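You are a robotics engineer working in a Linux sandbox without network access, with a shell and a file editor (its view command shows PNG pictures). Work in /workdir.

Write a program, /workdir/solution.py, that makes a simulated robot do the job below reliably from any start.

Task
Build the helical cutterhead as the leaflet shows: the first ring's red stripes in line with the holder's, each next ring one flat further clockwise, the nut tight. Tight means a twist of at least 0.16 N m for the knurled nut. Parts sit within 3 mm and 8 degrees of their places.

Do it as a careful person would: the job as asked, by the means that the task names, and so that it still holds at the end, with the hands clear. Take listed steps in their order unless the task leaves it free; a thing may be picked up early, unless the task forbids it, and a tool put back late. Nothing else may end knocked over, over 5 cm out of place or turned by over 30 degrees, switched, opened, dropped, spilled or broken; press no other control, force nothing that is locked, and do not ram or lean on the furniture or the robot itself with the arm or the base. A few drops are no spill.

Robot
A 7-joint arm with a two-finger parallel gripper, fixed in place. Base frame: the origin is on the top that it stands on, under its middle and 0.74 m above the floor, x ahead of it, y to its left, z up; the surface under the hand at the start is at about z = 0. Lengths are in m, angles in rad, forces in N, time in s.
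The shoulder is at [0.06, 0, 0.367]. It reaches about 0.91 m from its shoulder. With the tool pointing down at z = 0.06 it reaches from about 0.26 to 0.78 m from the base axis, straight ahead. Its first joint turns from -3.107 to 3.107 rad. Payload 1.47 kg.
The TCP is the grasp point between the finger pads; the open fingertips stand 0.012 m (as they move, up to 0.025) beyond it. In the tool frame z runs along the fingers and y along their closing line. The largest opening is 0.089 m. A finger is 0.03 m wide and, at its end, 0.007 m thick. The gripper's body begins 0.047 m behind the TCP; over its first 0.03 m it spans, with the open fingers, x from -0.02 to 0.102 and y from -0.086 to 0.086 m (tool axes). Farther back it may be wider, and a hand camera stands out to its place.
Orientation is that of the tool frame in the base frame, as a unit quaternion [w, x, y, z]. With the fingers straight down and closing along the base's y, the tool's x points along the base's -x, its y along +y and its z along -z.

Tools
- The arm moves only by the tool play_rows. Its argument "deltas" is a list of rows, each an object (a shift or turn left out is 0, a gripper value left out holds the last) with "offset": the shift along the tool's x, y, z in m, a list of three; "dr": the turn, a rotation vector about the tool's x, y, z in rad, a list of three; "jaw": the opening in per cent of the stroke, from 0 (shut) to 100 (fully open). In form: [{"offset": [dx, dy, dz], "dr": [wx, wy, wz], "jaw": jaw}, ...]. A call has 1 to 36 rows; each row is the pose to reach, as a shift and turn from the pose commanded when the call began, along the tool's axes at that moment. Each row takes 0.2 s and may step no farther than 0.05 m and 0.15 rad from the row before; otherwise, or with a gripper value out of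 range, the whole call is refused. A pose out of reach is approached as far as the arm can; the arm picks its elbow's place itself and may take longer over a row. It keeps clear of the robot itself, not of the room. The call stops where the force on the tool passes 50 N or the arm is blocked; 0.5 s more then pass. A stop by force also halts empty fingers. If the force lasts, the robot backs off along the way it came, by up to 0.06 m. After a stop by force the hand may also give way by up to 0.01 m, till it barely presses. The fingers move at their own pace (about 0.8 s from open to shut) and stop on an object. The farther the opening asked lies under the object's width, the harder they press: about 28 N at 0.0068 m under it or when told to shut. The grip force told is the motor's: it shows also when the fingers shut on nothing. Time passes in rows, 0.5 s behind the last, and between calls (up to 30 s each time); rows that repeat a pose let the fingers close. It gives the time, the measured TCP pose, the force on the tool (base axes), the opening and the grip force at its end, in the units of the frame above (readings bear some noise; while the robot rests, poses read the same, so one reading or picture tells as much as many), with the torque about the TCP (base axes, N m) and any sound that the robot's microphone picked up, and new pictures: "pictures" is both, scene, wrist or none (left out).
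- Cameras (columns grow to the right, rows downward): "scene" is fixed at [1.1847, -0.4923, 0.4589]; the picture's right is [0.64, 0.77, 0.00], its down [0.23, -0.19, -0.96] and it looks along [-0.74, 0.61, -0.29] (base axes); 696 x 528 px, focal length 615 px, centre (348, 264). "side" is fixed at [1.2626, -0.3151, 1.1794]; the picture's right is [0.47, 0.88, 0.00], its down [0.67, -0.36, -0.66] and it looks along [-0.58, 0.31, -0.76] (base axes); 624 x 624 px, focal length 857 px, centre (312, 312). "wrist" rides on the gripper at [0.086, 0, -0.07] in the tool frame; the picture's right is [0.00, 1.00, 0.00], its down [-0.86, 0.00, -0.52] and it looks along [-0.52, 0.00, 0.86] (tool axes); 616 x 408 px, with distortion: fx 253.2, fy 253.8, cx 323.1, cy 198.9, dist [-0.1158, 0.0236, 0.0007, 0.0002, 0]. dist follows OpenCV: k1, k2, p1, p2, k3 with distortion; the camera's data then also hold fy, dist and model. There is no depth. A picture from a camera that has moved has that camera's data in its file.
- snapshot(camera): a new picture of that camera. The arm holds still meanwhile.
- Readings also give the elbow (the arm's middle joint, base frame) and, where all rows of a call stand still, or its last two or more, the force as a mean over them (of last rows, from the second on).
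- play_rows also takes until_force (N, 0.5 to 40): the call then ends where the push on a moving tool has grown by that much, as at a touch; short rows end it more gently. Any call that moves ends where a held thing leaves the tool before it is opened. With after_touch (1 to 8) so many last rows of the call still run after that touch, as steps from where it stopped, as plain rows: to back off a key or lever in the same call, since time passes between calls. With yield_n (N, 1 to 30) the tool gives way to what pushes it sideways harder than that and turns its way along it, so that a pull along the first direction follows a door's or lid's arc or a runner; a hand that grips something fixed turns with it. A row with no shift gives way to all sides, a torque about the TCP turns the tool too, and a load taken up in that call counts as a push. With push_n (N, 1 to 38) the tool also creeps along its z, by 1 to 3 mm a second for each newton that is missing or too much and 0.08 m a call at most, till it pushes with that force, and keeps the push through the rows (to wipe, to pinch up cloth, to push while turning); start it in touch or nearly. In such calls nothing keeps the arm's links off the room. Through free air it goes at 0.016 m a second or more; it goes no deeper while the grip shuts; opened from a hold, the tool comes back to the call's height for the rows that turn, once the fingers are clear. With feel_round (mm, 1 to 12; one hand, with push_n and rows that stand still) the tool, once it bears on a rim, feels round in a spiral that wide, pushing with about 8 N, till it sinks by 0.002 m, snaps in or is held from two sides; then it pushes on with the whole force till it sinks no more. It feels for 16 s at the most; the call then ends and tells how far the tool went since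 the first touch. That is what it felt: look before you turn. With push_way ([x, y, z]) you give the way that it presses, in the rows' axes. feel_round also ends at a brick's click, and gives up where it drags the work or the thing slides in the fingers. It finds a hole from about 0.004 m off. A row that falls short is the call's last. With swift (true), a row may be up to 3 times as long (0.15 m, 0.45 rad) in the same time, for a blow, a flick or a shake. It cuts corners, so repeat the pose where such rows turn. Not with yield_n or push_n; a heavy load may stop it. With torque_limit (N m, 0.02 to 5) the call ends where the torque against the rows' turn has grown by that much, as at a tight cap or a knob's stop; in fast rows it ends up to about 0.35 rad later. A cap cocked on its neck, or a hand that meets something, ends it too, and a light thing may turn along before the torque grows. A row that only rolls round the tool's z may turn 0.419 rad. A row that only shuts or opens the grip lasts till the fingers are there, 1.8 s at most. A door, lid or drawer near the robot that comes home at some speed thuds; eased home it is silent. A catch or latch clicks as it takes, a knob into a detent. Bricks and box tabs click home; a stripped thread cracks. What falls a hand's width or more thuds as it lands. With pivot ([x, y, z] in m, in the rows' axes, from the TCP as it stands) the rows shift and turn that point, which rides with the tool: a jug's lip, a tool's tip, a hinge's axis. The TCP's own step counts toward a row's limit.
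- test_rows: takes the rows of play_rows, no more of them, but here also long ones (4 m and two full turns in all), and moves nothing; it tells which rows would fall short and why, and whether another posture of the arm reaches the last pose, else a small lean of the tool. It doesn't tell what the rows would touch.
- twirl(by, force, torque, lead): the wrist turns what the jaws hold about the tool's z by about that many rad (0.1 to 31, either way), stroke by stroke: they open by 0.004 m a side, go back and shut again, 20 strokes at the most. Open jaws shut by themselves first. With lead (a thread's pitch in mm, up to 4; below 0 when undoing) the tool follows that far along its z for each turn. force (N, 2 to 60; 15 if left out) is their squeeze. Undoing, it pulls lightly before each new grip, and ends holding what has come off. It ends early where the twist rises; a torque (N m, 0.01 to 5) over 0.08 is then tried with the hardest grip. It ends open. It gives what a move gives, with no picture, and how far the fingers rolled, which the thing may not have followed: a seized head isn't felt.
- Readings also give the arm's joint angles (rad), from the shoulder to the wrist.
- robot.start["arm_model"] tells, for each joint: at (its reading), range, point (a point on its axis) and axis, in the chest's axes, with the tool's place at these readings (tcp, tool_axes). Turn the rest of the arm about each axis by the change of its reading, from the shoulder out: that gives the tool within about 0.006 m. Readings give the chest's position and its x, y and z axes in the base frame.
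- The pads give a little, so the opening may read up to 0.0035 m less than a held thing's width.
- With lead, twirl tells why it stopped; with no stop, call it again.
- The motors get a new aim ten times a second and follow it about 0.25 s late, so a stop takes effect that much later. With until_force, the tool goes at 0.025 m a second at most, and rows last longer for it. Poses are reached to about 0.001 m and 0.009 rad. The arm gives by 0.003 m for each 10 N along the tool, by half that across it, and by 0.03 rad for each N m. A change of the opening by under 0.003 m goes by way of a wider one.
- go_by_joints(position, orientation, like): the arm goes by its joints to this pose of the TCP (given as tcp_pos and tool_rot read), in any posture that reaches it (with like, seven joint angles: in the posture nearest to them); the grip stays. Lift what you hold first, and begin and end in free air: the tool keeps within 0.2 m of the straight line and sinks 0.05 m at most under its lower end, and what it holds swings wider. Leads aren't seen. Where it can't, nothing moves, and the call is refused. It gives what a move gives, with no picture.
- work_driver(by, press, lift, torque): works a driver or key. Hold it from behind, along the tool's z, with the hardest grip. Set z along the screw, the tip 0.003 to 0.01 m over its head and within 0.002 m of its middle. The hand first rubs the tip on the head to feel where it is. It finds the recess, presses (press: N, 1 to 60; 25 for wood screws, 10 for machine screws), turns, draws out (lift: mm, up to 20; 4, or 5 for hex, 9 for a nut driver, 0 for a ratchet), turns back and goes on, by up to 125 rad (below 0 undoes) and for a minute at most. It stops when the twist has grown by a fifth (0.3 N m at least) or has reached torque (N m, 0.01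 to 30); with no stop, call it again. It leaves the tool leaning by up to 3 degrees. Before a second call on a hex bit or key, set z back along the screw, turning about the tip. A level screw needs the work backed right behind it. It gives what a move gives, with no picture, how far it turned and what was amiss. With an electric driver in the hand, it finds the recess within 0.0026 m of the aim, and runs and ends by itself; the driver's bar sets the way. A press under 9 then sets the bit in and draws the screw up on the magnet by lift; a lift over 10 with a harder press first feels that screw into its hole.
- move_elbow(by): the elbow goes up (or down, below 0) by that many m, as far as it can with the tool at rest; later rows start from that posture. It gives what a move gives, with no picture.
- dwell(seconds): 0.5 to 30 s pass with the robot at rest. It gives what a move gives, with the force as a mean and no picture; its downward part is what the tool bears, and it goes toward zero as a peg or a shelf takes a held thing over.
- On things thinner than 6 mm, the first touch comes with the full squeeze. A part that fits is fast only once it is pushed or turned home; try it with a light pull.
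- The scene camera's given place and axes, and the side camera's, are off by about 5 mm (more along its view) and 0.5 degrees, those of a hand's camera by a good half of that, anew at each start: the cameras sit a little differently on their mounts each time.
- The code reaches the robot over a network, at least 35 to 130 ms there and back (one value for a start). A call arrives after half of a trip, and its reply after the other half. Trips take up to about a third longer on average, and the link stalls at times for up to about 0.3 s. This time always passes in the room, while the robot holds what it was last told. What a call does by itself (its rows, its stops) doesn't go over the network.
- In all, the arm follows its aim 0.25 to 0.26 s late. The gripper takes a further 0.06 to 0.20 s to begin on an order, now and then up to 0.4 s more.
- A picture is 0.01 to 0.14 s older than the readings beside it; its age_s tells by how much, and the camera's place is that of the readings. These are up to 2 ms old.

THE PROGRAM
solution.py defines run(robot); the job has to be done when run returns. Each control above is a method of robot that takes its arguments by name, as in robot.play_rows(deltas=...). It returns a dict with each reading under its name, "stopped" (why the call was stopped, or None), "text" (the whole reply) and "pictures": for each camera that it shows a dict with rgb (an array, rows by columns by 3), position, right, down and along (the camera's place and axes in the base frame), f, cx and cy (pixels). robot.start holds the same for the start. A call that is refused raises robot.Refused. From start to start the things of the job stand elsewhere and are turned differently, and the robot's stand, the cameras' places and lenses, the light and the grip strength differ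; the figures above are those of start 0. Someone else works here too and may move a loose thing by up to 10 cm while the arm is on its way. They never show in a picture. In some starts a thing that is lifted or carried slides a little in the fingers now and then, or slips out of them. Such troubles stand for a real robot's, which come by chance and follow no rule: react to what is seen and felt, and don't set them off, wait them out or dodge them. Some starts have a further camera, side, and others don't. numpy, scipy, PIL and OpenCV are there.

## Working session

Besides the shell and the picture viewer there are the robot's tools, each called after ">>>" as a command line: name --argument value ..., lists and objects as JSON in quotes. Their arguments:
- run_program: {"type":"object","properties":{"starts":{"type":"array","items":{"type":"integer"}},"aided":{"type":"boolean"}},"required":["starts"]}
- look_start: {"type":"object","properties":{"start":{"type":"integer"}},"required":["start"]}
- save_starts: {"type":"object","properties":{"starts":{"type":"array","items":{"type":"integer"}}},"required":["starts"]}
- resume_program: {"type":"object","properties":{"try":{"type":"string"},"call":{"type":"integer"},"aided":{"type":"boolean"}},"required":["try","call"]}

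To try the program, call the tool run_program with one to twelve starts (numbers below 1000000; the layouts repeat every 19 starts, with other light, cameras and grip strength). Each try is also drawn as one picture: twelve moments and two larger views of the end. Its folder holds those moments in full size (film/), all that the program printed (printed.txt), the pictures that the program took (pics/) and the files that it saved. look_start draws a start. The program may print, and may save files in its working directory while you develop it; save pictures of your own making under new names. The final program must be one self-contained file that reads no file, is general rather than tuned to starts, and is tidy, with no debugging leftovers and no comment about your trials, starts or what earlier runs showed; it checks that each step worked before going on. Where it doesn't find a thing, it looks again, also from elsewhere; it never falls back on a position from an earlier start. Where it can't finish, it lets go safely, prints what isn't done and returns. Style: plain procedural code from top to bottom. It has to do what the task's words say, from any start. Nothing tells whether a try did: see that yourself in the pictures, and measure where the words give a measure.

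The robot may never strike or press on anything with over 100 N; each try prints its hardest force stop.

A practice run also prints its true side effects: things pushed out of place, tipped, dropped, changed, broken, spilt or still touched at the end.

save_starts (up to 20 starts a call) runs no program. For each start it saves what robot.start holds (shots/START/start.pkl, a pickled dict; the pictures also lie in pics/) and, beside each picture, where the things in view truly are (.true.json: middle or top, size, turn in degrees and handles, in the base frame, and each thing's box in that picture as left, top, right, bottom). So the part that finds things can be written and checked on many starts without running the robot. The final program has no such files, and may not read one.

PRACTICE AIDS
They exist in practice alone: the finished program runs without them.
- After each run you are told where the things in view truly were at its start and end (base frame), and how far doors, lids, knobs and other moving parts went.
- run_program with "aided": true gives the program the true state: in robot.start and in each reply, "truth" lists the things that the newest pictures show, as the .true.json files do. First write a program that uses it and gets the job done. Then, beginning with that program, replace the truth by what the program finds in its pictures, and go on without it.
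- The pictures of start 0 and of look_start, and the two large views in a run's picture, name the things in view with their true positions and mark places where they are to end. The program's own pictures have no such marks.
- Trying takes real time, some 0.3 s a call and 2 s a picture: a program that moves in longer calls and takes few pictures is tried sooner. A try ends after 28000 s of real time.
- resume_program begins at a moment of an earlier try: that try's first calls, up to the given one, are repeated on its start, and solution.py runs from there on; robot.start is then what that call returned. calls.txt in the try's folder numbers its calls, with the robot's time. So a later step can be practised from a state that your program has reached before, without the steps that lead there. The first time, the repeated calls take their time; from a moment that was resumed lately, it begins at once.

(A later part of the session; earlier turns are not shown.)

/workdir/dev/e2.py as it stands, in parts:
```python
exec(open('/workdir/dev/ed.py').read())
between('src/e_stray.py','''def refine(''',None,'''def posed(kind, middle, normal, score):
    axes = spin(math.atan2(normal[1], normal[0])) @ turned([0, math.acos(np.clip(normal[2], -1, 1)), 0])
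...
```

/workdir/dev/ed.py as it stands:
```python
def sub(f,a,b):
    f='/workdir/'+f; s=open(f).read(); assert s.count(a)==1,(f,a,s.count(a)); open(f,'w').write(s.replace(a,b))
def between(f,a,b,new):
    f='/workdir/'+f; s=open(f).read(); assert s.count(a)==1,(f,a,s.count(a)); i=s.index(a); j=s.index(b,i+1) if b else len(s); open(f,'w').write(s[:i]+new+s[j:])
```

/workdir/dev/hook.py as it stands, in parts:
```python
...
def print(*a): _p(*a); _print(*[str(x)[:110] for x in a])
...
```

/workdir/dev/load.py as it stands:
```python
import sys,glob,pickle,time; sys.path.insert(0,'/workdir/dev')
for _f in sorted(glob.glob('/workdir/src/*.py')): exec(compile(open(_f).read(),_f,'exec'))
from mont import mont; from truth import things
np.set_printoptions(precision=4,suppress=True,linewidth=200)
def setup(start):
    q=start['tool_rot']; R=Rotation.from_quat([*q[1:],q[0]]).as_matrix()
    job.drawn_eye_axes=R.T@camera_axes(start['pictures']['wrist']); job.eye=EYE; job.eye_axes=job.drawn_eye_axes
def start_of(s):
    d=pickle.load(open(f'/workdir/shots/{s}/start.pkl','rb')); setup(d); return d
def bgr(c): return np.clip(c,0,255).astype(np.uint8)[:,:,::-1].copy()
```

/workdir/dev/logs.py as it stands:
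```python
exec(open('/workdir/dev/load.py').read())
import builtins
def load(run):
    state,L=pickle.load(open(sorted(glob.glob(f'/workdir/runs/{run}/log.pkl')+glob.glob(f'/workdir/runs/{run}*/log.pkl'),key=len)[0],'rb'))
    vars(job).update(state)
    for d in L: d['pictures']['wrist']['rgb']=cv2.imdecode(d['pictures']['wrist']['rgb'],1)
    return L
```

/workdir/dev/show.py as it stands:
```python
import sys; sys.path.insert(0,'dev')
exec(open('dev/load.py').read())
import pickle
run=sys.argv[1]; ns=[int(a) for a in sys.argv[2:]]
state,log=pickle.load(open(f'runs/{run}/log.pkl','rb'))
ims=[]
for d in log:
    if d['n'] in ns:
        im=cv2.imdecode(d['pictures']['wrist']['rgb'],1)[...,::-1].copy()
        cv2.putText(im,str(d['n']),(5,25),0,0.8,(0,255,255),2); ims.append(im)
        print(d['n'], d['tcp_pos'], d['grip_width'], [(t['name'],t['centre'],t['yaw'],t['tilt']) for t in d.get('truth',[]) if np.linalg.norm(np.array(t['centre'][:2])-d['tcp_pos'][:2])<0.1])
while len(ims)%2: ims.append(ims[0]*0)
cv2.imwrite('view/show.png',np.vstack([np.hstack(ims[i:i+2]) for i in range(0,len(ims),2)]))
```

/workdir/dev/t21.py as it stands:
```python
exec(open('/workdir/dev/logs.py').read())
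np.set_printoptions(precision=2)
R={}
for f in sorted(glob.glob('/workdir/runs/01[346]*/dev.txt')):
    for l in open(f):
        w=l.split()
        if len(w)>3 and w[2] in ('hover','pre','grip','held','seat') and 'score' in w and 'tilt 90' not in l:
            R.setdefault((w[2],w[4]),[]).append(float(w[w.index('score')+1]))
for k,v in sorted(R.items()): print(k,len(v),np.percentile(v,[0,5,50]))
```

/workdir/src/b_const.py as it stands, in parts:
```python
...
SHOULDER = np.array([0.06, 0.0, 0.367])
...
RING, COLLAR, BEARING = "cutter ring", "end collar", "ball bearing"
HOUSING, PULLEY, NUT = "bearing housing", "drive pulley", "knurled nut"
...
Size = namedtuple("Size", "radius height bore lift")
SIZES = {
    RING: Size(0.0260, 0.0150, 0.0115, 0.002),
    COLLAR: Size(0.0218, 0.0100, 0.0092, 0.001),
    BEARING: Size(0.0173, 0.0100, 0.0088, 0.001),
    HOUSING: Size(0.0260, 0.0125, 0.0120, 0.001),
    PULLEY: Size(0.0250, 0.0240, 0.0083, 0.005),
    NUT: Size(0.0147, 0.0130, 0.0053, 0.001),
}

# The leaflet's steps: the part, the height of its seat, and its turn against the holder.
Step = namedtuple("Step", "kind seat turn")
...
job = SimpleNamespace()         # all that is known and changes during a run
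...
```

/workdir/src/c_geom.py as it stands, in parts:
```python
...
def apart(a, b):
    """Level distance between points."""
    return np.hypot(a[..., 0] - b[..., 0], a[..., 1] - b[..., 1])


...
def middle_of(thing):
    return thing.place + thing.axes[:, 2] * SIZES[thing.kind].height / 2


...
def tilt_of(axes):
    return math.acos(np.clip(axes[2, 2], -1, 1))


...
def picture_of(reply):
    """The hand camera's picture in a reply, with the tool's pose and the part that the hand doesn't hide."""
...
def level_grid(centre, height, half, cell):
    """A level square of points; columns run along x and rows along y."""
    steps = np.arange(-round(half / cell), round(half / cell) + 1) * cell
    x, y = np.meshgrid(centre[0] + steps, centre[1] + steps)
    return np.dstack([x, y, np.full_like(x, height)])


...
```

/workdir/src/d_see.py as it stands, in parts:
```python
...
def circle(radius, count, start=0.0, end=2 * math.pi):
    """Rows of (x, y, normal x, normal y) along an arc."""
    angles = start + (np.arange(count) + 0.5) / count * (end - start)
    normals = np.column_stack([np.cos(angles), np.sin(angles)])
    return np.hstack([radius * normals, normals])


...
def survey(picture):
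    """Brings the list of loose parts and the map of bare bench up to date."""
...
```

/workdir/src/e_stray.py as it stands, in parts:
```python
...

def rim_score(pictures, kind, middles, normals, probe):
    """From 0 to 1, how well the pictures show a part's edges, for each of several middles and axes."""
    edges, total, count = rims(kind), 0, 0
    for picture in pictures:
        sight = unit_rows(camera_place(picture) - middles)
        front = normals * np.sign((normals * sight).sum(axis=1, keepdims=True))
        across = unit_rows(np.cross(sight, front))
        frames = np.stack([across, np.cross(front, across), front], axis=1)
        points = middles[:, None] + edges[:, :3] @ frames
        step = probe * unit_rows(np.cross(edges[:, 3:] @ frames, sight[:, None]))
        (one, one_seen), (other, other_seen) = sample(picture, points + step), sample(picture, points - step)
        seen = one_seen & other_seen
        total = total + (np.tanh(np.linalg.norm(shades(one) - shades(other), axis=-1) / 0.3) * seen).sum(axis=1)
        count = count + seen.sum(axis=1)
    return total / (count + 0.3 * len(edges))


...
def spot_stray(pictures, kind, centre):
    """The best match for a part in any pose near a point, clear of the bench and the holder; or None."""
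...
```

```bash
cd /workdir && python3 dev/show.py 020_start11 $(python3 - <<'E'
import pickle
s,L=pickle.load(open('/workdir/runs/020_start11/log.pkl','rb'))
print(*[d['n'] for d in L if 886<=d['n']<=901])
E
) && python3 dev/t21.py
```

```text
887 [0.4616, -0.105, 0.3201] 0.0887 [('drive pulley', [0.515, -0.121, 0.025], -105.0, 90)]
890 [0.5286, -0.0478, 0.143] 0.0887 [('drive pulley', [0.515, -0.121, 0.025], -105.0, 90)]
893 [0.4261, -0.0182, 0.0937] 0.0887 []
896 [0.3888, -0.1637, 0.0914] 0.0887 []
899 [0.4918, -0.1867, 0.1428] 0.0887 [('drive pulley', [0.515, -0.121, 0.025], -105.0, 90)]
901 [0.4616, -0.1047, 0.3199] 0.0887 [('drive pulley', [0.515, -0.121, 0.025], -105.0, 90)]
('grip', 'bearing') 21 [0.88 0.88 0.94]
('grip', 'collar') 23 [0.8  0.83 0.87]
('grip', 'housing') 21 [0.83 0.84 0.88]
('grip', 'nut') 24 [0.86 0.87 0.93]
('grip', 'pulley') 28 [0.71 0.82 0.92]
('grip', 'ring') 169 [0.81 0.86 0.96]
('held', 'bearing') 19 [0.83 0.83 0.92]
('held', 'collar') 18 [0.82 0.82 0.85]
('held', 'housing') 19 [0.74 0.75 0.84]
('held', 'nut') 18 [0.84 0.85 0.89]
('held', 'pulley') 20 [0.65 0.77 0.88]
('held', 'ring') 133 [0.81 0.84 0.92]
('hover', 'bearing') 21 [0.97 0.97 0.99]
('hover', 'collar') 23 [0.85 0.86 0.9 ]
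('hover', 'housing') 21 [0.86 0.86 0.88]
('hover', 'nut') 24 [0.99 0.99 1.  ]
('hover', 'pulley') 28 [0.93 0.94 0.98]
('hover', 'ring') 176 [0.99 0.99 1.  ]
('pre', 'bearing') 21 [0.97 0.97 0.98]
('pre', 'collar') 23 [0.86 0.87 0.91]
('pre', 'housing') 21 [0.87 0.88 0.9 ]
('pre', 'nut') 25 [0.39 0.93 0.97]
('pre', 'pulley') 28 [0.78 0.9  0.97]
('pre', 'ring') 169 [0.9  0.96 0.99]
('seat', 'bearing') 19 [0.96 0.97 0.99]
('seat', 'collar') 19 [0.79 0.79 0.83]
('seat', 'housing') 19 [0.75 0.75 0.84]
('seat', 'nut') 18 [0.78 0.83 0.89]
('seat', 'pulley') 35 [0.65 0.74 0.92]
('seat', 'ring') 133 [0.87 0.91 0.93]
```

View /workdir/view/show.png

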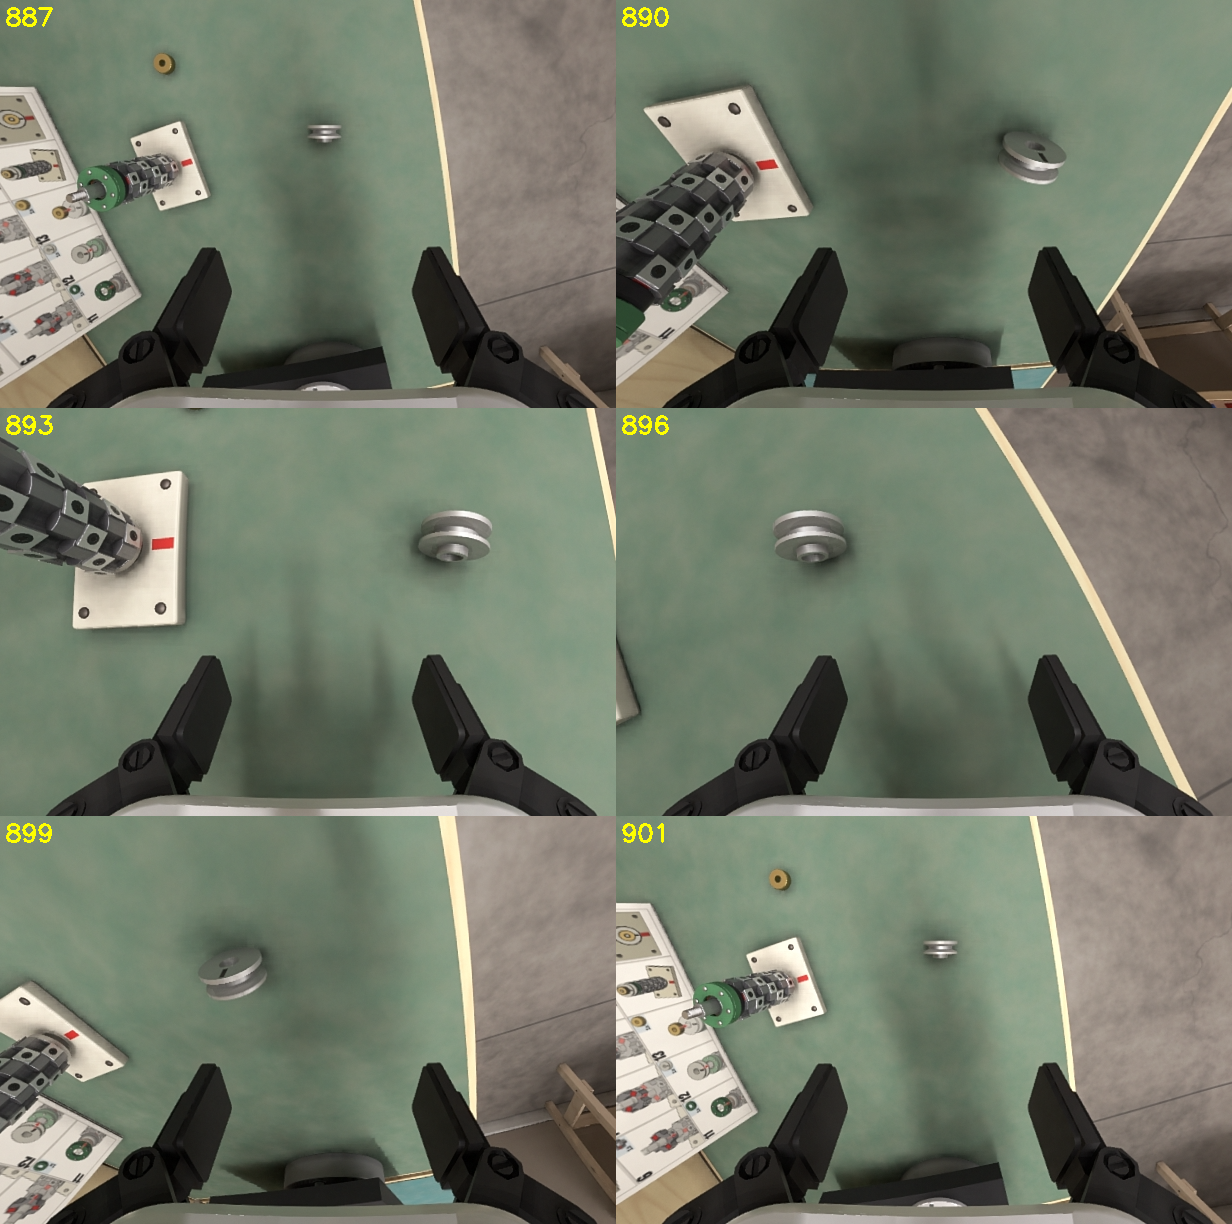

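```bash
cd /workdir && cat > dev/t23.py <<'E'
exec(open('/workdir/dev/logs.py').read())
import re
def events(run):
    """(n, kind, place, pictures, truth of the stray or None, stack)"""
    L=load(run); E=[]; kind=None; last=0; seen=set()
    for l in open(f'/workdir/runs/{run}/dev.txt'):
        if l.startswith('SABOTAGE'): kind=' '.join(l.split()[1:3])
        m=re.match(r'\[(\d+) \d+s\] looked \[([^\]]*)\]',l)
        if m:
            n=int(m[1]); place=np.array([float(x) for x in m[2].split()])/1000
            ds=[d for d in L if last<d['n']<=n]; last=n
            keep=[ds[-1]]
            for d in ds[-2::-1]:
                if abs(d['tcp_pos'][2]-0.32)<0.002 or d['held'] or len(keep)==5 or d['grip_width']<0.085: break
                keep.append(d)
            T=[t for d in keep for t in d.get('truth',[]) if t['name']==kind and apart(np.array(t['centre']),place)<0.075 and apart(np.array(t['centre']),job.holder)>0.01 and t['centre'][2]>-0.05]
            T=[t for t in T if t['tilt']>3 or t['centre'][2]>0.016]
            key=(kind,tuple((place*200).round()),T and tuple((np.array(T[0]['centre'])*300).round()) or None)
            if key in seen: continue
            seen.add(key); E.append((n,kind,place,keep,T[0] if T else None))
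    return E
if __name__=='__main__':
  if len(sys.argv)>2: exec(open(sys.argv[2]).read())
  for run in ['020_start%d'%s for s in (1,7,9,11,17,18)]:
    for n,kind,place,ds,t in events(run):
        if sys.argv[1] not in kind: continue
        job.stack=ds[0]['stack']; job.things=[]; job.map=level_grid(SHOULDER, 0.012, 0.95, 0.01); job.bare,job.mapped=np.zeros((2,*job.map.shape[:2]),bool)
        P=[picture_of(d) for d in ds]; survey(P[0]); job.trouble=np.array(t['centre']) if t else place
        s=spot_stray(P,kind,place)
        txt='-'
        if s: txt='%.2f hd %.3f z %.3f tl %3.0f'%(s.score,apart(middle_of(s),job.holder),middle_of(s)[2],math.degrees(tilt_of(s.axes)))+(' err %s'%((middle_of(s)-t['centre'])*1000).round(0) if t else '')
        print(run[9:].ljust(2),str(n).ljust(5),kind[-7:].ljust(7),len(P),('TRUE z%2.0f t%3d'%(t['centre'][2]*1000,t['tilt']) if t else 'absent').ljust(14),txt,flush=True)
E
cat > dev/v1.py <<'E'
def rims(kind):
    size = SIZES[kind]
    radius, half = size.radius - (0.001 if kind == RING else 0), (0.018 if kind == PULLEY else size.height) / 2
    arcs = [(circle(radius, 24), half), (circle(size.bore, 16), half), (circle(radius, 12, 0, math.pi), -half)]
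    rows = [[x, y, height, -ny, nx, 0] for arc, height in arcs for x, y, nx, ny in arc]
    shares = (-0.8, 0.8) if kind == PULLEY else (-0.5, 0.5)
    return np.array(rows + [[side * radius, 0, share * half, 0, 0, 1] for side in (-1, 1) for share in shares])
E
(python3 dev/t23.py pulley > /tmp/a.txt 2>&1 &  python3 dev/t23.py pulley dev/v1.py > /tmp/b.txt 2>&1; wait); paste /tmp/a.txt <(cut -c33- /tmp/b.txt) | expand -t 90
```

```text
9  835    pulley 5 TRUE z25 t 90  0.56 hd 0.260 z 0.025 tl  92 err [-0. -0. -0.]            0.69 hd 0.260 z 0.025 tl  91 err [-3. -0.  0.]
9  849    pulley 5 absent         -                                                         -
9  864    pulley 5 absent         -                                                         -
9  878    pulley 5 absent         0.62 hd 0.036 z 0.035 tl  89                              0.59 hd 0.042 z 0.037 tl  88
9  894    pulley 5 absent         0.63 hd 0.034 z 0.035 tl  88                              0.57 hd 0.038 z 0.039 tl  87
9  899    pulley 2 absent         0.61 hd 0.495 z 0.031 tl  60                              -
9  950    pulley 5 absent         0.64 hd 0.037 z 0.038 tl  90                              0.59 hd 0.040 z 0.039 tl  89
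9  1023   pulley 5 TRUE z25 t 90  0.58 hd 0.261 z 0.025 tl  90 err [ 0. -0. -0.]            0.70 hd 0.260 z 0.025 tl  90 err [-3.  0. -0.]
9  1128   pulley 5 TRUE z25 t 90  0.57 hd 0.260 z 0.025 tl  92 err [-0. -0. -0.]            0.68 hd 0.260 z 0.025 tl  90 err [-3. -0.  0.]
9  1259   pulley 5 TRUE z25 t 90  0.59 hd 0.260 z 0.025 tl  90 err [-0.  0. -0.]            0.71 hd 0.260 z 0.025 tl  90 err [-3.  0.  0.]
9  1769   pulley 3 absent         -                                                         -
11 781    pulley 5 TRUE z25 t 90  0.57 hd 0.167 z 0.025 tl  88 err [-1.  0.  0.]            0.71 hd 0.166 z 0.026 tl  90 err [-3.  0.  1.]
11 847    pulley 5 TRUE z12 t180  0.80 hd 0.249 z 0.008 tl   1 err [ 0. -0. -4.]            0.86 hd 0.249 z 0.011 tl   1 err [-0.  0. -1.]
11 871    pulley 3 TRUE z12 t180  0.77 hd 0.265 z 0.007 tl   2 err [-0. -0. -5.]            0.82 hd 0.265 z 0.010 tl   2 err [ 0. -0. -2.]
11 901    pulley 5 TRUE z25 t 90  0.57 hd 0.262 z 0.025 tl  91 err [ 0. -0. -0.]            0.71 hd 0.262 z 0.026 tl  90 err [ 3. -1.  1.]
11 916    pulley 5 absent         -                                                         -
17 877    pulley 5 absent         -                                                         -
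17 892    pulley 5 absent         -                                                         -
17 908    pulley 5 absent         -                                                         -
17 922    pulley 5 absent         0.53 hd 0.039 z 0.041 tl  90                              -
17 927    pulley 2 absent         -                                                         -
17 932    pulley 2 absent         -                                                         -
17 1226   pulley 2 absent         -                                                         -
18 524    pulley 5 TRUE z25 t 90  0.58 hd 0.301 z 0.025 tl  91 err [-1.  1.  0.]            0.70 hd 0.301 z 0.026 tl  90 err [-4. -0.  1.]
18 586    pulley 5 TRUE z12 t180  0.79 hd 0.208 z 0.008 tl   1 err [-0. -0. -4.]            0.85 hd 0.208 z 0.010 tl   1 err [-1. -0. -2.]
18 612    pulley 3 TRUE z12 t180  0.79 hd 0.247 z 0.008 tl   5 err [-1. -0. -4.]            0.85 hd 0.246 z 0.011 tl   1 err [-0. -0. -1.]
18 643    pulley 5 TRUE z25 t 90  0.59 hd 0.196 z 0.026 tl  91 err [0. 0. 1.]               0.72 hd 0.195 z 0.026 tl  90 err [3. 1. 1.]
18 657    pulley 5 absent         0.51 hd 0.037 z 0.035 tl  92                              -
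```

```bash
cd /workdir && python3 - <<'E'
import sys; sys.path.insert(0,'dev')
from ed import *
between('src/e_stray.py','def rims(kind):','def rim_score','''def rims(kind):
    """A part's visible edges at any tilt: points and tangents along (across the view, towards the camera, its axis)."""
    size = SIZES[kind]
    radius = size.radius - (0.001 if kind == RING else 0)
    half = (size.height - (PULLEY_HUB if kind == PULLEY else 0)) / 2
    arcs = [(circle(radius, 24), half), (circle(size.bore, 16), half), (circle(radius, 12, 0, math.pi), -half)]
    rows = [[x, y, height, -ny, nx, 0] for arc, height in arcs for x, y, nx, ny in arc]
    return np.array(rows + [[side * radius, 0, share * half, 0, 0, 1] for side in (-1, 1) for share in (-0.7, 0.7)])


''')
sub('src/b_const.py','''    NUT: Size(0.0147, 0.0130, 0.0053, 0.001),
}
''','''    NUT: Size(0.0147, 0.0130, 0.0053, 0.001),
}
PULLEY_HUB = 0.006
''')
E
(python3 dev/t23.py " " > /tmp/a.txt 2>&1 &  python3 dev/t22.py 019_start1 019_start11 019_start17 019_start7 019_start9 > /tmp/b.txt 2>&1; wait); cat /tmp/a.txt; cut -c1-110 /tmp/b.txt
```

```text
1  256   er ring 3 absent         -
1  270   er ring 5 absent         0.53 hd 0.060 z 0.030 tl  92
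1  284   er ring 5 absent         0.58 hd 0.072 z 0.024 tl  93
1  299   er ring 5 TRUE z26 t 90  0.73 hd 0.217 z 0.026 tl  90 err [-0.  0.  0.]
1  330   er ring 5 TRUE z 8 t180  0.74 hd 0.324 z 0.007 tl   4 err [ 0. -0. -1.]
1  362   er ring 5 TRUE z26 t 90  0.73 hd 0.222 z 0.026 tl  91 err [ 0. -0. -0.]
1  459    collar 5 TRUE z38 t 90  0.86 hd 0.040 z 0.038 tl  91 err [-1. -1.  0.]
7  281   er ring 3 absent         -
7  295   er ring 5 absent         0.58 hd 0.040 z 0.042 tl  87
7  311   er ring 5 absent         -
7  325   er ring 5 absent         0.59 hd 0.043 z 0.036 tl  89
7  340   er ring 5 absent         -
7  354   er ring 5 TRUE z26 t 90  0.73 hd 0.238 z 0.026 tl  89 err [ 0. -1. -0.]
7  458    collar 5 TRUE z14 t 27  0.82 hd 0.086 z 0.014 tl  25 err [-0.  0. -0.]
7  618   housing 5 TRUE z26 t 90  0.78 hd 0.172 z 0.025 tl  89 err [ 0.  0. -1.]
7  647   housing 5 TRUE z 7 t180  0.75 hd 0.158 z 0.008 tl   2 err [ 0. -1.  1.]
7  678   housing 5 TRUE z26 t 90  0.82 hd 0.255 z 0.025 tl  89 err [ 1. -0. -1.]
7  870   led nut 5 TRUE z15 t 90  0.86 hd 0.168 z 0.015 tl  90 err [ 0. -1.  0.]
9  269   er ring 3 absent         -
9  283   er ring 5 absent         -
9  297   er ring 5 absent         0.58 hd 0.040 z 0.041 tl  88
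9  311   er ring 5 absent         -
9  325   er ring 5 absent         0.58 hd 0.043 z 0.037 tl  88
9  340   er ring 5 TRUE z26 t 90  0.74 hd 0.198 z 0.026 tl  89 err [-0. -0. -0.]
9  456    collar 5 TRUE z22 t 90  0.85 hd 0.245 z 0.023 tl  90 err [ 0. -0.  1.]
9  553   bearing 5 TRUE z21 t  0  0.74 hd 0.051 z 0.020 tl   3 err [-0. -0. -1.]
9  650   housing 5 TRUE z 7 t180  0.75 hd 0.123 z 0.007 tl   1 err [-0. -0.  0.]
9  681   housing 5 absent         0.75 hd 0.167 z 0.008 tl   1
9  714   housing 3 TRUE z26 t 90  0.76 hd 0.472 z 0.025 tl  90 err [ 0. -0. -1.]
9  835    pulley 5 TRUE z25 t 90  0.69 hd 0.260 z 0.025 tl  91 err [-3. -0.  0.]
9  849    pulley 5 absent         -
9  864    pulley 5 absent         -
9  878    pulley 5 absent         0.59 hd 0.042 z 0.037 tl  88
9  894    pulley 5 absent         0.55 hd 0.038 z 0.040 tl  87
9  899    pulley 2 absent         -
9  950    pulley 5 absent         0.58 hd 0.040 z 0.038 tl  89
9  1023   pulley 5 TRUE z25 t 90  0.70 hd 0.260 z 0.025 tl  90 err [-3.  0. -0.]
9  1128   pulley 5 TRUE z25 t 90  0.68 hd 0.260 z 0.025 tl  90 err [-3. -0.  0.]
9  1259   pulley 5 TRUE z25 t 90  0.71 hd 0.260 z 0.025 tl  90 err [-3.  0.  0.]
9  1769   pulley 3 absent         -
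11 233   er ring 3 absent         -
11 247   er ring 5 absent         -
11 262   er ring 5 absent         -
11 276   er ring 5 absent         -
11 292   er ring 5 TRUE z 8 t180  0.73 hd 0.100 z 0.007 tl   6 err [ 0.  1. -1.]
11 317   er ring 3 TRUE z 8 t180  0.73 hd 0.166 z 0.007 tl   6 err [-1.  0. -1.]
11 347   er ring 5 TRUE z25 t 90  0.72 hd 0.208 z 0.025 tl  90 err [-0.  0.  0.]
11 452    collar 5 TRUE z21 t  0  0.82 hd 0.053 z 0.020 tl   2 err [ 0. -0. -1.]
11 619   housing 5 TRUE z26 t 90  0.81 hd 0.251 z 0.026 tl  91 err [ 0.  1. -0.]
11 650   housing 5 TRUE z 7 t180  0.75 hd 0.151 z 0.007 tl   3 err [0. 1. 0.]
11 680   housing 5 TRUE z26 t 90  0.82 hd 0.252 z 0.026 tl  89 err [ 1.  0. -0.]
11 781    pulley 5 TRUE z25 t 90  0.71 hd 0.166 z 0.026 tl  90 err [-3.  0.  1.]
11 847    pulley 5 TRUE z12 t180  0.86 hd 0.249 z 0.011 tl   0 err [-0. -0. -1.]
11 871    pulley 3 TRUE z12 t180  0.82 hd 0.265 z 0.010 tl   2 err [ 0. -0. -2.]
11 901    pulley 5 TRUE z25 t 90  0.71 hd 0.262 z 0.026 tl  90 err [ 3. -1.  1.]
11 916    pulley 5 absent         -
11 1021  led nut 5 TRUE z23 t  0  0.86 hd 0.066 z 0.022 tl   3 err [-0.  0. -1.]
17 249   er ring 3 absent         -
17 265   er ring 5 absent         -
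17 280   er ring 5 absent         -
17 294   er ring 5 absent         -
17 308   er ring 5 absent         -
17 323   er ring 5 TRUE z26 t 90  0.70 hd 0.140 z 0.026 tl  89 err [-0.  0.  0.]
17 328   er ring 2 absent         -
17 437    collar 5 TRUE z21 t  0  0.81 hd 0.055 z 0.021 tl   3 err [-0.  1. -0.]
17 544   bearing 5 TRUE z21 t  0  0.74 hd 0.049 z 0.020 tl   2 err [-1. -0. -1.]
17 630   housing 5 TRUE z26 t 90  0.80 hd 0.144 z 0.026 tl  89 err [-1. -0.  0.]
17 698   housing 5 TRUE z 7 t180  0.76 hd 0.228 z 0.008 tl   2 err [0. 0. 1.]
17 722   housing 3 TRUE z 7 t180  0.71 hd 0.245 z 0.009 tl   2 err [1. 0. 2.]
17 752   housing 5 TRUE z26 t 90  0.80 hd 0.259 z 0.026 tl  90 err [-0.  0. -0.]
17 877    pulley 5 absent         -
17 892    pulley 5 absent         -
17 908    pulley 5 absent         -
17 922    pulley 5 absent         -
17 927    pulley 2 absent         -
17 932    pulley 2 absent         -
17 1226   pulley 2 absent         -
18 324    collar 5 TRUE z13 t 22  0.85 hd 0.075 z 0.012 tl  22 err [ 1. -0. -1.]
18 524    pulley 5 TRUE z25 t 90  0.70 hd 0.301 z 0.026 tl  90 err [-4. -0.  1.]
18 586    pulley 5 TRUE z12 t180  0.85 hd 0.208 z 0.010 tl   1 err [-1. -0. -2.]
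18 612    pulley 3 TRUE z12 t180  0.85 hd 0.246 z 0.011 tl   1 err [-0. -0. -1.]
18 643    pulley 5 TRUE z25 t 90  0.72 hd 0.195 z 0.026 tl  90 err [3. 1. 1.]
18 657    pulley 5 absent         -
18 955   led nut 5 TRUE z15 t 90  0.89 hd 0.144 z 0.015 tl  90 err [-0. -0.  0.]
start1   59 er ring z26 t 90 5 | 0.72  | absent None | hd 0.22 grips 10 rel -0.01 lean 0.00 -> 0.97 left 0.60 
start1   85 er ring z 8 t180 5 | 0.74  | absent None | hd 0.22 grips 162 rel 0.10 lean 0.00 -> -0.05 left 0.00
start1   130 housing z26 t 90 5 | 0.81  | absent None | hd 0.30 grips 10 rel -0.01 lean 0.45 -> -0.60 left 0.5
start1   159 housing z 7 t180 5 | 0.77  | absent None | hd 0.31 grips 170 rel -0.06 lean 0.00 -> 0.01 left 0.0
start1   279  collar z22 t 90 5 | 0.86  | absent 0.55 hd 0.23 | hd 0.33 grips 20 rel 1.50 lean 0.00 -> 0.97 le
start1   370 bearing z18 t 90 3 | 0.70  | absent None | hd 0.27 grips 11 rel -2.50 lean 0.00 -> 0.97 left 0.54
start11  59 er ring z26 t 90 5 | 0.73  | absent None | hd 0.26 grips 10 rel 0.01 lean 0.45 -> -0.60 left 0.52 
start11  85 er ring z 8 t180 5 | 0.76  | absent None | hd 0.30 grips 170 rel -0.05 lean 0.00 -> -0.01 left 0.0
start11  131 housing z26 t 90 5 | 0.82  | absent None | hd 0.19 grips 19 rel 1.51 lean 0.00 -> 0.97 left 0.58 
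start11  163 housing z 7 t180 5 | 0.77  | absent None | hd 0.28 grips 168 rel 0.09 lean 0.00 -> 0.02 left 0.00
start11  222 led nut z15 t 90 5 | 0.89  | absent 0.66 hd 0.27 | hd 0.17 grips 10 rel 2.54 lean 0.00 -> 0.97 le
start11  300  collar z22 t 90 3 | 0.79  | absent None | hd 0.33 grips 11 rel 0.61 lean 0.00 -> 0.97 left 0.60 
start11  367 bearing z18 t 90 5 | 0.76  | absent None | hd 0.14 grips 10 rel -0.30 lean 0.45 -> -0.60 left 0.5
start11  426 er ring z 8 t180 4 | 0.75  | absent 0.52 hd 0.20 | hd 0.16 grips 5 rel -2.19 lean 0.00 -> 0.09 le
start11  454 er ring z24 t  0 5 | 0.68  | absent None | hd 0.05 grips 6 rel 1.98 lean -0.45 -> -0.42 left 0.00
start11  487 er ring z25 t 90 3 | 0.71  | absent 0.67 hd 0.05 | hd 0.13 grips 11 rel -2.55 lean 0.00 -> 0.97 l
start11  560 er ring z 8 t180 5 | 0.75 WRONG | absent 0.75 hd 0.13 | hd 0.13 grips 11 rel 0.58 lean 0.00 -> 0.
start11  613 er ring z39 t  0 5 | 0.68  | absent None | hd 0.05 grips 7 rel 2.19 lean -0.45 -> -0.38 left 0.00
start17  59 er ring z26 t 90 5 | 0.72  | absent None | hd 0.22 grips 10 rel 0.00 lean 0.45 -> -0.60 left 0.50 
start17  85 er ring z 8 t180 5 | 0.74  | absent None | hd 0.26 grips 174 rel 0.01 lean 0.00 -> 0.05 left 0.00 
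start17  131 housing z26 t 90 5 | 0.79  | absent None | hd 0.14 grips 10 rel 0.01 lean 0.45 -> -0.60 left 0.50
start17  158 housing z 7 t180 5 | 0.76  | absent None | hd 0.16 grips 159 rel -0.08 lean 0.00 -> 0.05 left 0.0
start17  264  collar z22 t 90 1 | 0.61 WRONG | absent 0.52 hd 0.27 | hd 0.35 grips 10 rel 0.02 lean 0.45 -> -0
start17  328 bearing z17 t 90 5 | 0.75  | absent None | hd 0.15 grips 10 rel -0.30 lean 0.30 -> -0.60 left 0.6
start17  503 er ring z24 t  0 5 | 0.69  | absent None | hd 0.05 grips 2 rel -0.34 lean 0.75 -> 0.75 left 0.00 
start17  535 er ring z24 t  0 5 | 0.68  | absent None | hd 0.05 grips 2 rel -0.32 lean 0.75 -> 0.73 left 0.00 
start7   59 er ring z25 t 90 5 | 0.72  | absent None | hd 0.30 grips 10 rel 0.00 lean 0.45 -> -0.60 left 0.50 
start7   85 er ring z 8 t180 5 | 0.73  | absent None | hd 0.27 grips 164 rel 0.13 lean 0.00 -> 0.06 left 0.00 
start7   131 housing z26 t 90 5 | 0.78  | absent None | hd 0.18 grips 9 rel 0.29 lean 0.45 -> -0.60 left 0.50 
start7   158 housing z 7 t180 5 | 0.75  | absent 0.71 hd 0.26 | hd 0.17 grips 160 rel -0.06 lean 0.00 -> 0.03 
start7   219 led nut z15 t 90 5 | 0.88  | absent 0.62 hd 0.17 | hd 0.17 grips 9 rel 0.02 lean 0.30 -> -0.60 le
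start7   291  collar z22 t 90 5 | 0.84  | absent None | hd 0.35 grips 11 rel 0.90 lean 0.00 -> 0.97 left 0.60 
start9   60 er ring z26 t 90 5 | 0.73  | absent None | hd 0.23 grips 10 rel -0.01 lean 0.45 -> -0.60 left 0.50
start9   86 er ring z 8 t180 5 | 0.75  | absent None | hd 0.26 grips 168 rel 0.10 lean 0.00 -> 0.07 left 0.00 
start9   135 housing z26 t 90 3 | 0.76  | absent None | hd 0.18 grips 11 rel -0.60 lean 0.00 -> 0.97 left 0.58
start9   157 housing z 7 t180 3 | 0.71  | absent None | hd 0.18 grips 158 rel 0.12 lean 0.00 -> -0.02 left 0.0
start9   198  pulley z25 t 90 5 | 0.69  | absent None | hd 0.36 grips 10 rel 0.01 lean 0.45 -> -0.60 left 0.50
start9   224  pulley z12 t180 5 | 0.85  | absent None | hd 0.38 grips 168 rel 0.03 lean 0.00 -> -0.01 left 0.0
start9   333  collar z22 t 90 5 | 0.82  | absent None | hd 0.18 grips 19 rel 1.21 lean 0.00 -> 0.97 left 0.60 
start9   406 bearing z18 t 90 5 | 0.73  | absent 0.54 hd 0.27 | hd 0.27 grips 11 rel 0.64 lean 0.00 -> 0.97 le
start9   468 er ring z18 t 26 5 | 0.74  | absent 0.51 hd 0.08 | hd 0.07 grips 3 rel 1.00 lean -0.15 -> 0.34 le
start9   498  collar z21 t180 5 | 0.83  | absent None | hd 0.05 grips 16 rel -1.13 lean -0.30 -> -0.28 left 0.
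start9   529 er ring z18 t154 5 | 0.74  | absent 0.60 hd 0.05 | hd 0.09 grips 9 rel -1.05 lean 0.15 -> 0.64 le
start9   571 er ring z 8 t180 5 | 0.73  | absent 0.59 hd 0.03 | hd 0.08 grips 1 rel -1.32 lean 0.75 -> 0.74 le
start9   603 er ring z17 t 22 5 | 0.75  | absent 0.50 hd 0.04 | hd 0.08 grips 2 rel 0.93 lean 0.75 -> 0.35 lef
start9   636 er ring z 8 t180 5 | 0.75 WRONG | absent 0.75 hd 0.08 | hd 0.10 grips 8 rel 0.65 lean 0.00 -> -0.
start9   689 er ring z24 t  0 5 | 0.72 WRONG | absent 0.72 hd 0.13 | hd 0.05 grips 140 rel 1.29 lean 0.00 -> 0
start9   741 er ring z24 t  0 5 | 0.68  | absent 0.69 hd 0.07 | hd 0.05 grips 2 rel 0.23 lean 0.75 -> 0.65 lef
```

```bash
cd /workdir && grep -c "seat drive pulley" runs/01[346]*/dev.txt; grep -h -B12 -A3 "seat drive pulley" $(grep -c "seat drive pulley" runs/01[346]*/dev.txt | sort -t: -k2 -n | tail -1 | cut -d: -f1) | cut -c1-200 | head -90; grep -h "seat drive pulley" runs/01[346]*/dev.txt | cut -c1-170
```

```text
runs/013_start17/dev.txt:15
runs/013_start2/dev.txt:1
runs/013_start3/dev.txt:1
runs/013_start9/dev.txt:1
runs/014_start10/dev.txt:1
runs/014_start11/dev.txt:1
runs/014_start4/dev.txt:1
runs/014_start5/dev.txt:1
runs/014_start6/dev.txt:1
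runs/014_start7/dev.txt:1
runs/016_start0/dev.txt:3
runs/016_start1/dev.txt:1
runs/016_start12/dev.txt:1
runs/016_start13/dev.txt:1
runs/016_start14/dev.txt:1
runs/016_start15/dev.txt:1
runs/016_start16/dev.txt:1
runs/016_start18/dev.txt:1
runs/016_start8/dev.txt:1
[261 413s] held bearing housing [529.9 139.6 212.6] yaw 7 score 0.84 rel 0.00 lean 0.00 err [-0.1 -0.4 -0.4] tilt 0
[266 420s] press 0.0022 push [-0.9  0.6  4.4] F [-0.9  0.   4. ] w 0.0515
[266 420s] down 0.0002 F [-0.9  0.   4. ] w 0.0515
[270 425s] seat bearing housing [530.  140.  144.9] yaw -0 score 0.83 rel 0.00 lean 0.00 err [-0.   0.  -0.1] tilt 0
[272 428s] hover drive pulley [877.2  64.3   0.1] yaw -107 score 0.93 rel -0.00 lean 0.66 err [0.2 0.3 0.1] tilt 0 yaw 0.5
[276 433s] pre drive pulley [876.6  64.2   0.1] yaw -108 score 0.99 rel 0.00 lean 0.60 err [-0.4  0.2  0.1] tilt 0 yaw 0.1
[280 439s] grip drive pulley [876.7  64.3   0.1] yaw -108 score 0.99 rel 0.00 lean 0.60 err [-0.3  0.3  0.1] tilt 0 yaw 0.1
[289 455s] hover drive pulley [680.7   0.8   0.1] yaw -112 score 0.98 rel 0.00 lean 0.26 err [-0.3  0.8  0.1] tilt 0 yaw 0.7
[293 462s] pre drive pulley [680.5   0.4   0.1] yaw -113 score 0.94 rel -0.04 lean 0.00 err [-0.5  0.4  0.1] tilt 0 yaw 0.1
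[297 467s] grip drive pulley [681.    1.5   0.1] yaw -114 score 0.86 rel -0.04 lean 0.00 err [0.  0.5 0.1] tilt 0 yaw -0.7
[302 476s] held drive pulley [530.1 140.4 213.3] yaw 0 score 0.94 rel 1.66 lean 0.00 err [0.1 0.5 0.3] tilt 0 yaw 0.1
[305 480s] down 0.0003 F [-1.1 -0.3  3.3] w 0.0492
[309 484s] seat drive pulley [530.  140.  154.6] yaw 8 score 0.91 rel 1.66 lean 0.00 err [-0.   0.  -0.4] tilt 0 yaw 8.0
Setback: the drive pulley isn't seen on its seat.
[309 484s] setback F [-1.  -0.1  0.6] w 0.0613
[313 488s] seat drive pulley [530.  140.  154.6] yaw 14 score 0.92 rel 1.66 lean 0.00 err [-0.   0.  -0.4] tilt 0 yaw 13.8
[318 495s] down -0.0005 F [-1.5  0.3  2.4] w 0.0493
[322 499s] seat drive pulley [530.  140.  154.9] yaw 8 score 0.91 rel 1.66 lean 0.00 err [-0.   0.  -0.1] tilt 0 yaw 8.1
Setback: the drive pulley isn't seen on its seat.
[322 499s] setback F [ 0.4 -0.5 -0.8] w 0.0614
[326 502s] seat drive pulley [530.  140.  154.9] yaw 18 score 0.91 rel 1.66 lean 0.00 err [-0.   0.  -0.1] tilt 0 yaw 18.0
[331 510s] down -0.0002 F [-2.1 -0.5  4.8] w 0.0493
[335 514s] seat drive pulley [530.  140.  155.2] yaw 8 score 0.92 rel 1.66 lean 0.00 err [-0.   0.   0.2] tilt 0 yaw 7.6
Setback: the drive pulley isn't seen on its seat.
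[335 514s] setback F [-0.4 -0.5  0.6] w 0.0615
[339 517s] seat drive pulley [530.  140.  154.9] yaw 14 score 0.92 rel 1.66 lean 0.00 err [-0.   0.  -0.1] tilt 0 yaw 13.8
[344 525s] down -0.0002 F [-1.4 -1.   5.3] w 0.0493
[348 529s] seat drive pulley [530. 140. 155.] yaw 13 score 0.92 rel 1.66 lean 0.00 err [-0.  0.  0.] tilt 0 yaw 12.9
Setback: the drive pulley isn't seen on its seat.
[348 529s] setback F [0.2 0.8 0.2] w 0.0616
[352 532s] seat drive pulley [530.  140.  155.1] yaw 10 score 0.92 rel 1.66 lean 0.00 err [-0.   0.   0.1] tilt 0 yaw 9.5
[357 540s] down -0.0001 F [-1.4 -0.4  5.1] w 0.0492
[361 544s] seat drive pulley [530.  140.  155.3] yaw 14 score 0.92 rel 1.66 lean 0.00 err [-0.   0.   0.3] tilt 0 yaw 14.2
Setback: the drive pulley isn't seen on its seat.
[361 544s] setback F [0.5 0.  0.3] w 0.0616
[365 547s] seat drive pulley [530. 140. 155.] yaw 9 score 0.92 rel 1.66 lean 0.00 err [-0.  0.  0.] tilt 0 yaw 9.1
[370 554s] down -0.0001 F [-2.7 -0.2  4.2] w 0.0493
[374 558s] seat drive pulley [530.  140.  154.9] yaw 9 score 0.92 rel 1.66 lean 0.00 err [-0.   0.  -0.1] tilt 0 yaw 8.8
Setback: the drive pulley isn't seen on its seat.
[374 558s] setback F [-0.4  0.3  0.1] w 0.0615
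[378 562s] seat drive pulley [530.  140.  154.9] yaw 9 score 0.92 rel 1.66 lean 0.00 err [-0.   0.  -0.1] tilt 0 yaw 8.8
[383 569s] down -0.0003 F [-1.5 -0.2  4.5] w 0.0491
[387 573s] seat drive pulley [530.  140.  155.3] yaw 9 score 0.92 rel 1.66 lean 0.00 err [-0.   0.   0.3] tilt 0 yaw 9.2
Setback: the drive pulley isn't seen on its seat.
[387 573s] setback F [0.2 0.4 0.1] w 0.0615
[391 577s] seat drive pulley [530.  140.  155.3] yaw 15 score 0.92 rel 1.66 lean 0.00 err [-0.   0.   0.3] tilt 0 yaw 15.2
[396 584s] down -0.0001 F [-1.7 -0.8  4.2] w 0.0491
[400 588s] seat drive pulley [530.  140.  155.1] yaw 7 score 0.92 rel 1.66 lean 0.00 err [-0.   0.   0.1] tilt 0 yaw 6.8
[402 592s] hover knurled nut [647.4 245.    0.1] yaw 0 score 1.00 rel -0.00 lean 0.26 err [ 0.4  0.  -0.4] tilt 0
[406 599s] pre knurled nut [647.5 245.    0.1] yaw 0 score 0.97 rel -0.05 lean 0.00 err [ 0.5  0.  -0.4] tilt 0
[410 604s] grip knurled nut [647.6 245.3   0.1] yaw 0 score 0.88 rel -0.05 lean 0.00 err [ 0.6  0.3 -0.4] tilt 0
[309 484s] seat drive pulley [530.  140.  154.6] yaw 8 score 0.91 rel 1.66 lean 0.00 err [-0.   0.  -0.4] tilt 0 yaw 8.0
[313 488s] seat drive pulley [530.  140.  154.6] yaw 14 score 0.92 rel 1.66 lean 0.00 err [-0.   0.  -0.4] tilt 0 yaw 13.8
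[322 499s] seat drive pulley [530.  140.  154.9] yaw 8 score 0.91 rel 1.66 lean 0.00 err [-0.   0.  -0.1] tilt 0 yaw 8.1
[326 502s] seat drive pulley [530.  140.  154.9] yaw 18 score 0.91 rel 1.66 lean 0.00 err [-0.   0.  -0.1] tilt 0 yaw 18.0
[335 514s] seat drive pulley [530.  140.  155.2] yaw 8 score 0.92 rel 1.66 lean 0.00 err [-0.   0.   0.2] tilt 0 yaw 7.6
[339 517s] seat drive pulley [530.  140.  154.9] yaw 14 score 0.92 rel 1.66 lean 0.00 err [-0.   0.  -0.1] tilt 0 yaw 13.8
[348 529s] seat drive pulley [530. 140. 155.] yaw 13 score 0.92 rel 1.66 lean 0.00 err [-0.  0.  0.] tilt 0 yaw 12.9
[352 532s] seat drive pulley [530.  140.  155.1] yaw 10 score 0.92 rel 1.66 lean 0.00 err [-0.   0.   0.1] tilt 0 yaw 9.5
[361 544s] seat drive pulley [530.  140.  155.3] yaw 14 score 0.92 rel 1.66 lean 0.00 err [-0.   0.   0.3] tilt 0 yaw 14.2
[365 547s] seat drive pulley [530. 140. 155.] yaw 9 score 0.92 rel 1.66 lean 0.00 err [-0.  0.  0.] tilt 0 yaw 9.1
[374 558s] seat drive pulley [530.  140.  154.9] yaw 9 score 0.92 rel 1.66 lean 0.00 err [-0.   0.  -0.1] tilt 0 yaw 8.8
[378 562s] seat drive pulley [530.  140.  154.9] yaw 9 score 0.92 rel 1.66 lean 0.00 err [-0.   0.  -0.1] tilt 0 yaw 8.8
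[387 573s] seat drive pulley [530.  140.  155.3] yaw 9 score 0.92 rel 1.66 lean 0.00 err [-0.   0.   0.3] tilt 0 yaw 9.2
[391 577s] seat drive pulley [530.  140.  155.3] yaw 15 score 0.92 rel 1.66 lean 0.00 err [-0.   0.   0.3] tilt 0 yaw 15.2
[400 588s] seat drive pulley [530.  140.  155.1] yaw 7 score 0.92 rel 1.66 lean 0.00 err [-0.   0.   0.1] tilt 0 yaw 6.8
[368 585s] seat drive pulley [ 445.1 -290.1  154.9] yaw 136 score 0.85 rel 2.32 lean 0.00 err [ 0.1 -0.1 -0.1] tilt 0 yaw 0.8
[394 612s] seat drive pulley [ 240.  -330.2  155.1] yaw -89 score 0.92 rel 2.29 lean 0.00 err [-0.  -0.2  0.1] tilt 0 yaw -0.1
[315 504s] seat drive pulley [479.8 239.6 156.6] yaw -2 score 0.83 rel -2.27 lean 0.00 err [-0.2 -0.4  1.6] tilt 0 yaw -1.5
[315 522s] seat drive pulley [479.9 340.1 155.6] yaw -0 score 0.88 rel -0.68 lean 0.00 err [-0.1  0.1  0.6] tilt 0 yaw -0.4
[295 481s] seat drive pulley [530.1 140.2 155.5] yaw 1 score 0.93 rel -0.29 lean 0.00 err [0.1 0.2 0.5] tilt 0 yaw -0.3
[320 518s] seat drive pulley [529.8 140.1 155.4] yaw -0 score 0.87 rel -0.29 lean 0.00 err [-0.2  0.1  0.4] tilt 0 yaw -0.1
[349 581s] seat drive pulley [480.3 239.8 155.7] yaw 0 score 0.90 rel -0.52 lean 0.00 err [ 0.3 -0.2  0.7] tilt 0 yaw 0.5
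[360 550s] seat drive pulley [480.  190.3 155.1] yaw -0 score 0.91 rel -0.42 lean 0.00 err [-0.   0.3  0.1] tilt 0 yaw -0.2
[324 508s] seat drive pulley [480.2 239.9 156.5] yaw 0 score 0.87 rel -0.52 lean 0.00 err [ 0.2 -0.1  1.5] tilt 0 yaw -0.8
[317 505s] seat drive pulley [480.1 190.  169.1] yaw -1 score 0.65 rel -0.42 lean 0.00 err [-0.9  0.   0.1] tilt 6 yaw 0.6
[322 509s] seat drive pulley [480.1 190.  168.7] yaw -2 score 0.65 rel -0.42 lean 0.00 err [-0.9  0.  -0.3] tilt 6 yaw -0.4
[344 535s] seat drive pulley [480.1 190.  156.5] yaw 0 score 0.90 rel -0.42 lean 0.00 err [0.1 0.  1.5] tilt 0 yaw 0.0
[319 504s] seat drive pulley [480.3 339.7 155.1] yaw 0 score 0.78 rel -0.68 lean 0.00 err [ 0.3 -0.3  0.1] tilt 0 yaw 0.1
[384 605s] seat drive pulley [380.2 340.  155.9] yaw 1 score 0.94 rel -0.82 lean 0.00 err [0.2 0.  0.9] tilt 0 yaw 0.6
[298 463s] seat drive pulley [430.4 340.4 155.1] yaw 1 score 0.85 rel -0.74 lean 0.00 err [0.4 0.4 0.1] tilt 0 yaw -0.0
[392 593s] seat drive pulley [502.3  21.2 155.4] yaw -134 score 0.94 rel 0.74 lean 0.00 err [0.3 0.2 0.4] tilt 0 yaw -0.3
[323 502s] seat drive pulley [429.7 340.2 155.4] yaw -0 score 0.86 rel -0.74 lean 0.00 err [-0.3  0.2  0.4] tilt 0 yaw -1.1
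[391 616s] seat drive pulley [480.1 189.7 155.4] yaw -0 score 0.84 rel -0.42 lean 0.00 err [ 0.1 -0.3  0.4] tilt 0 yaw -0.2
[350 561s] seat drive pulley [479.9 339.8 155.4] yaw 2 score 0.93 rel -0.68 lean 0.00 err [-0.1 -0.2  0.4] tilt 0 yaw 0.5
[320 521s] seat drive pulley [339.9 170.  155.8] yaw -91 score 0.96 rel 1.02 lean 0.00 err [-0.1  0.   0.8] tilt 0 yaw -0.8
```

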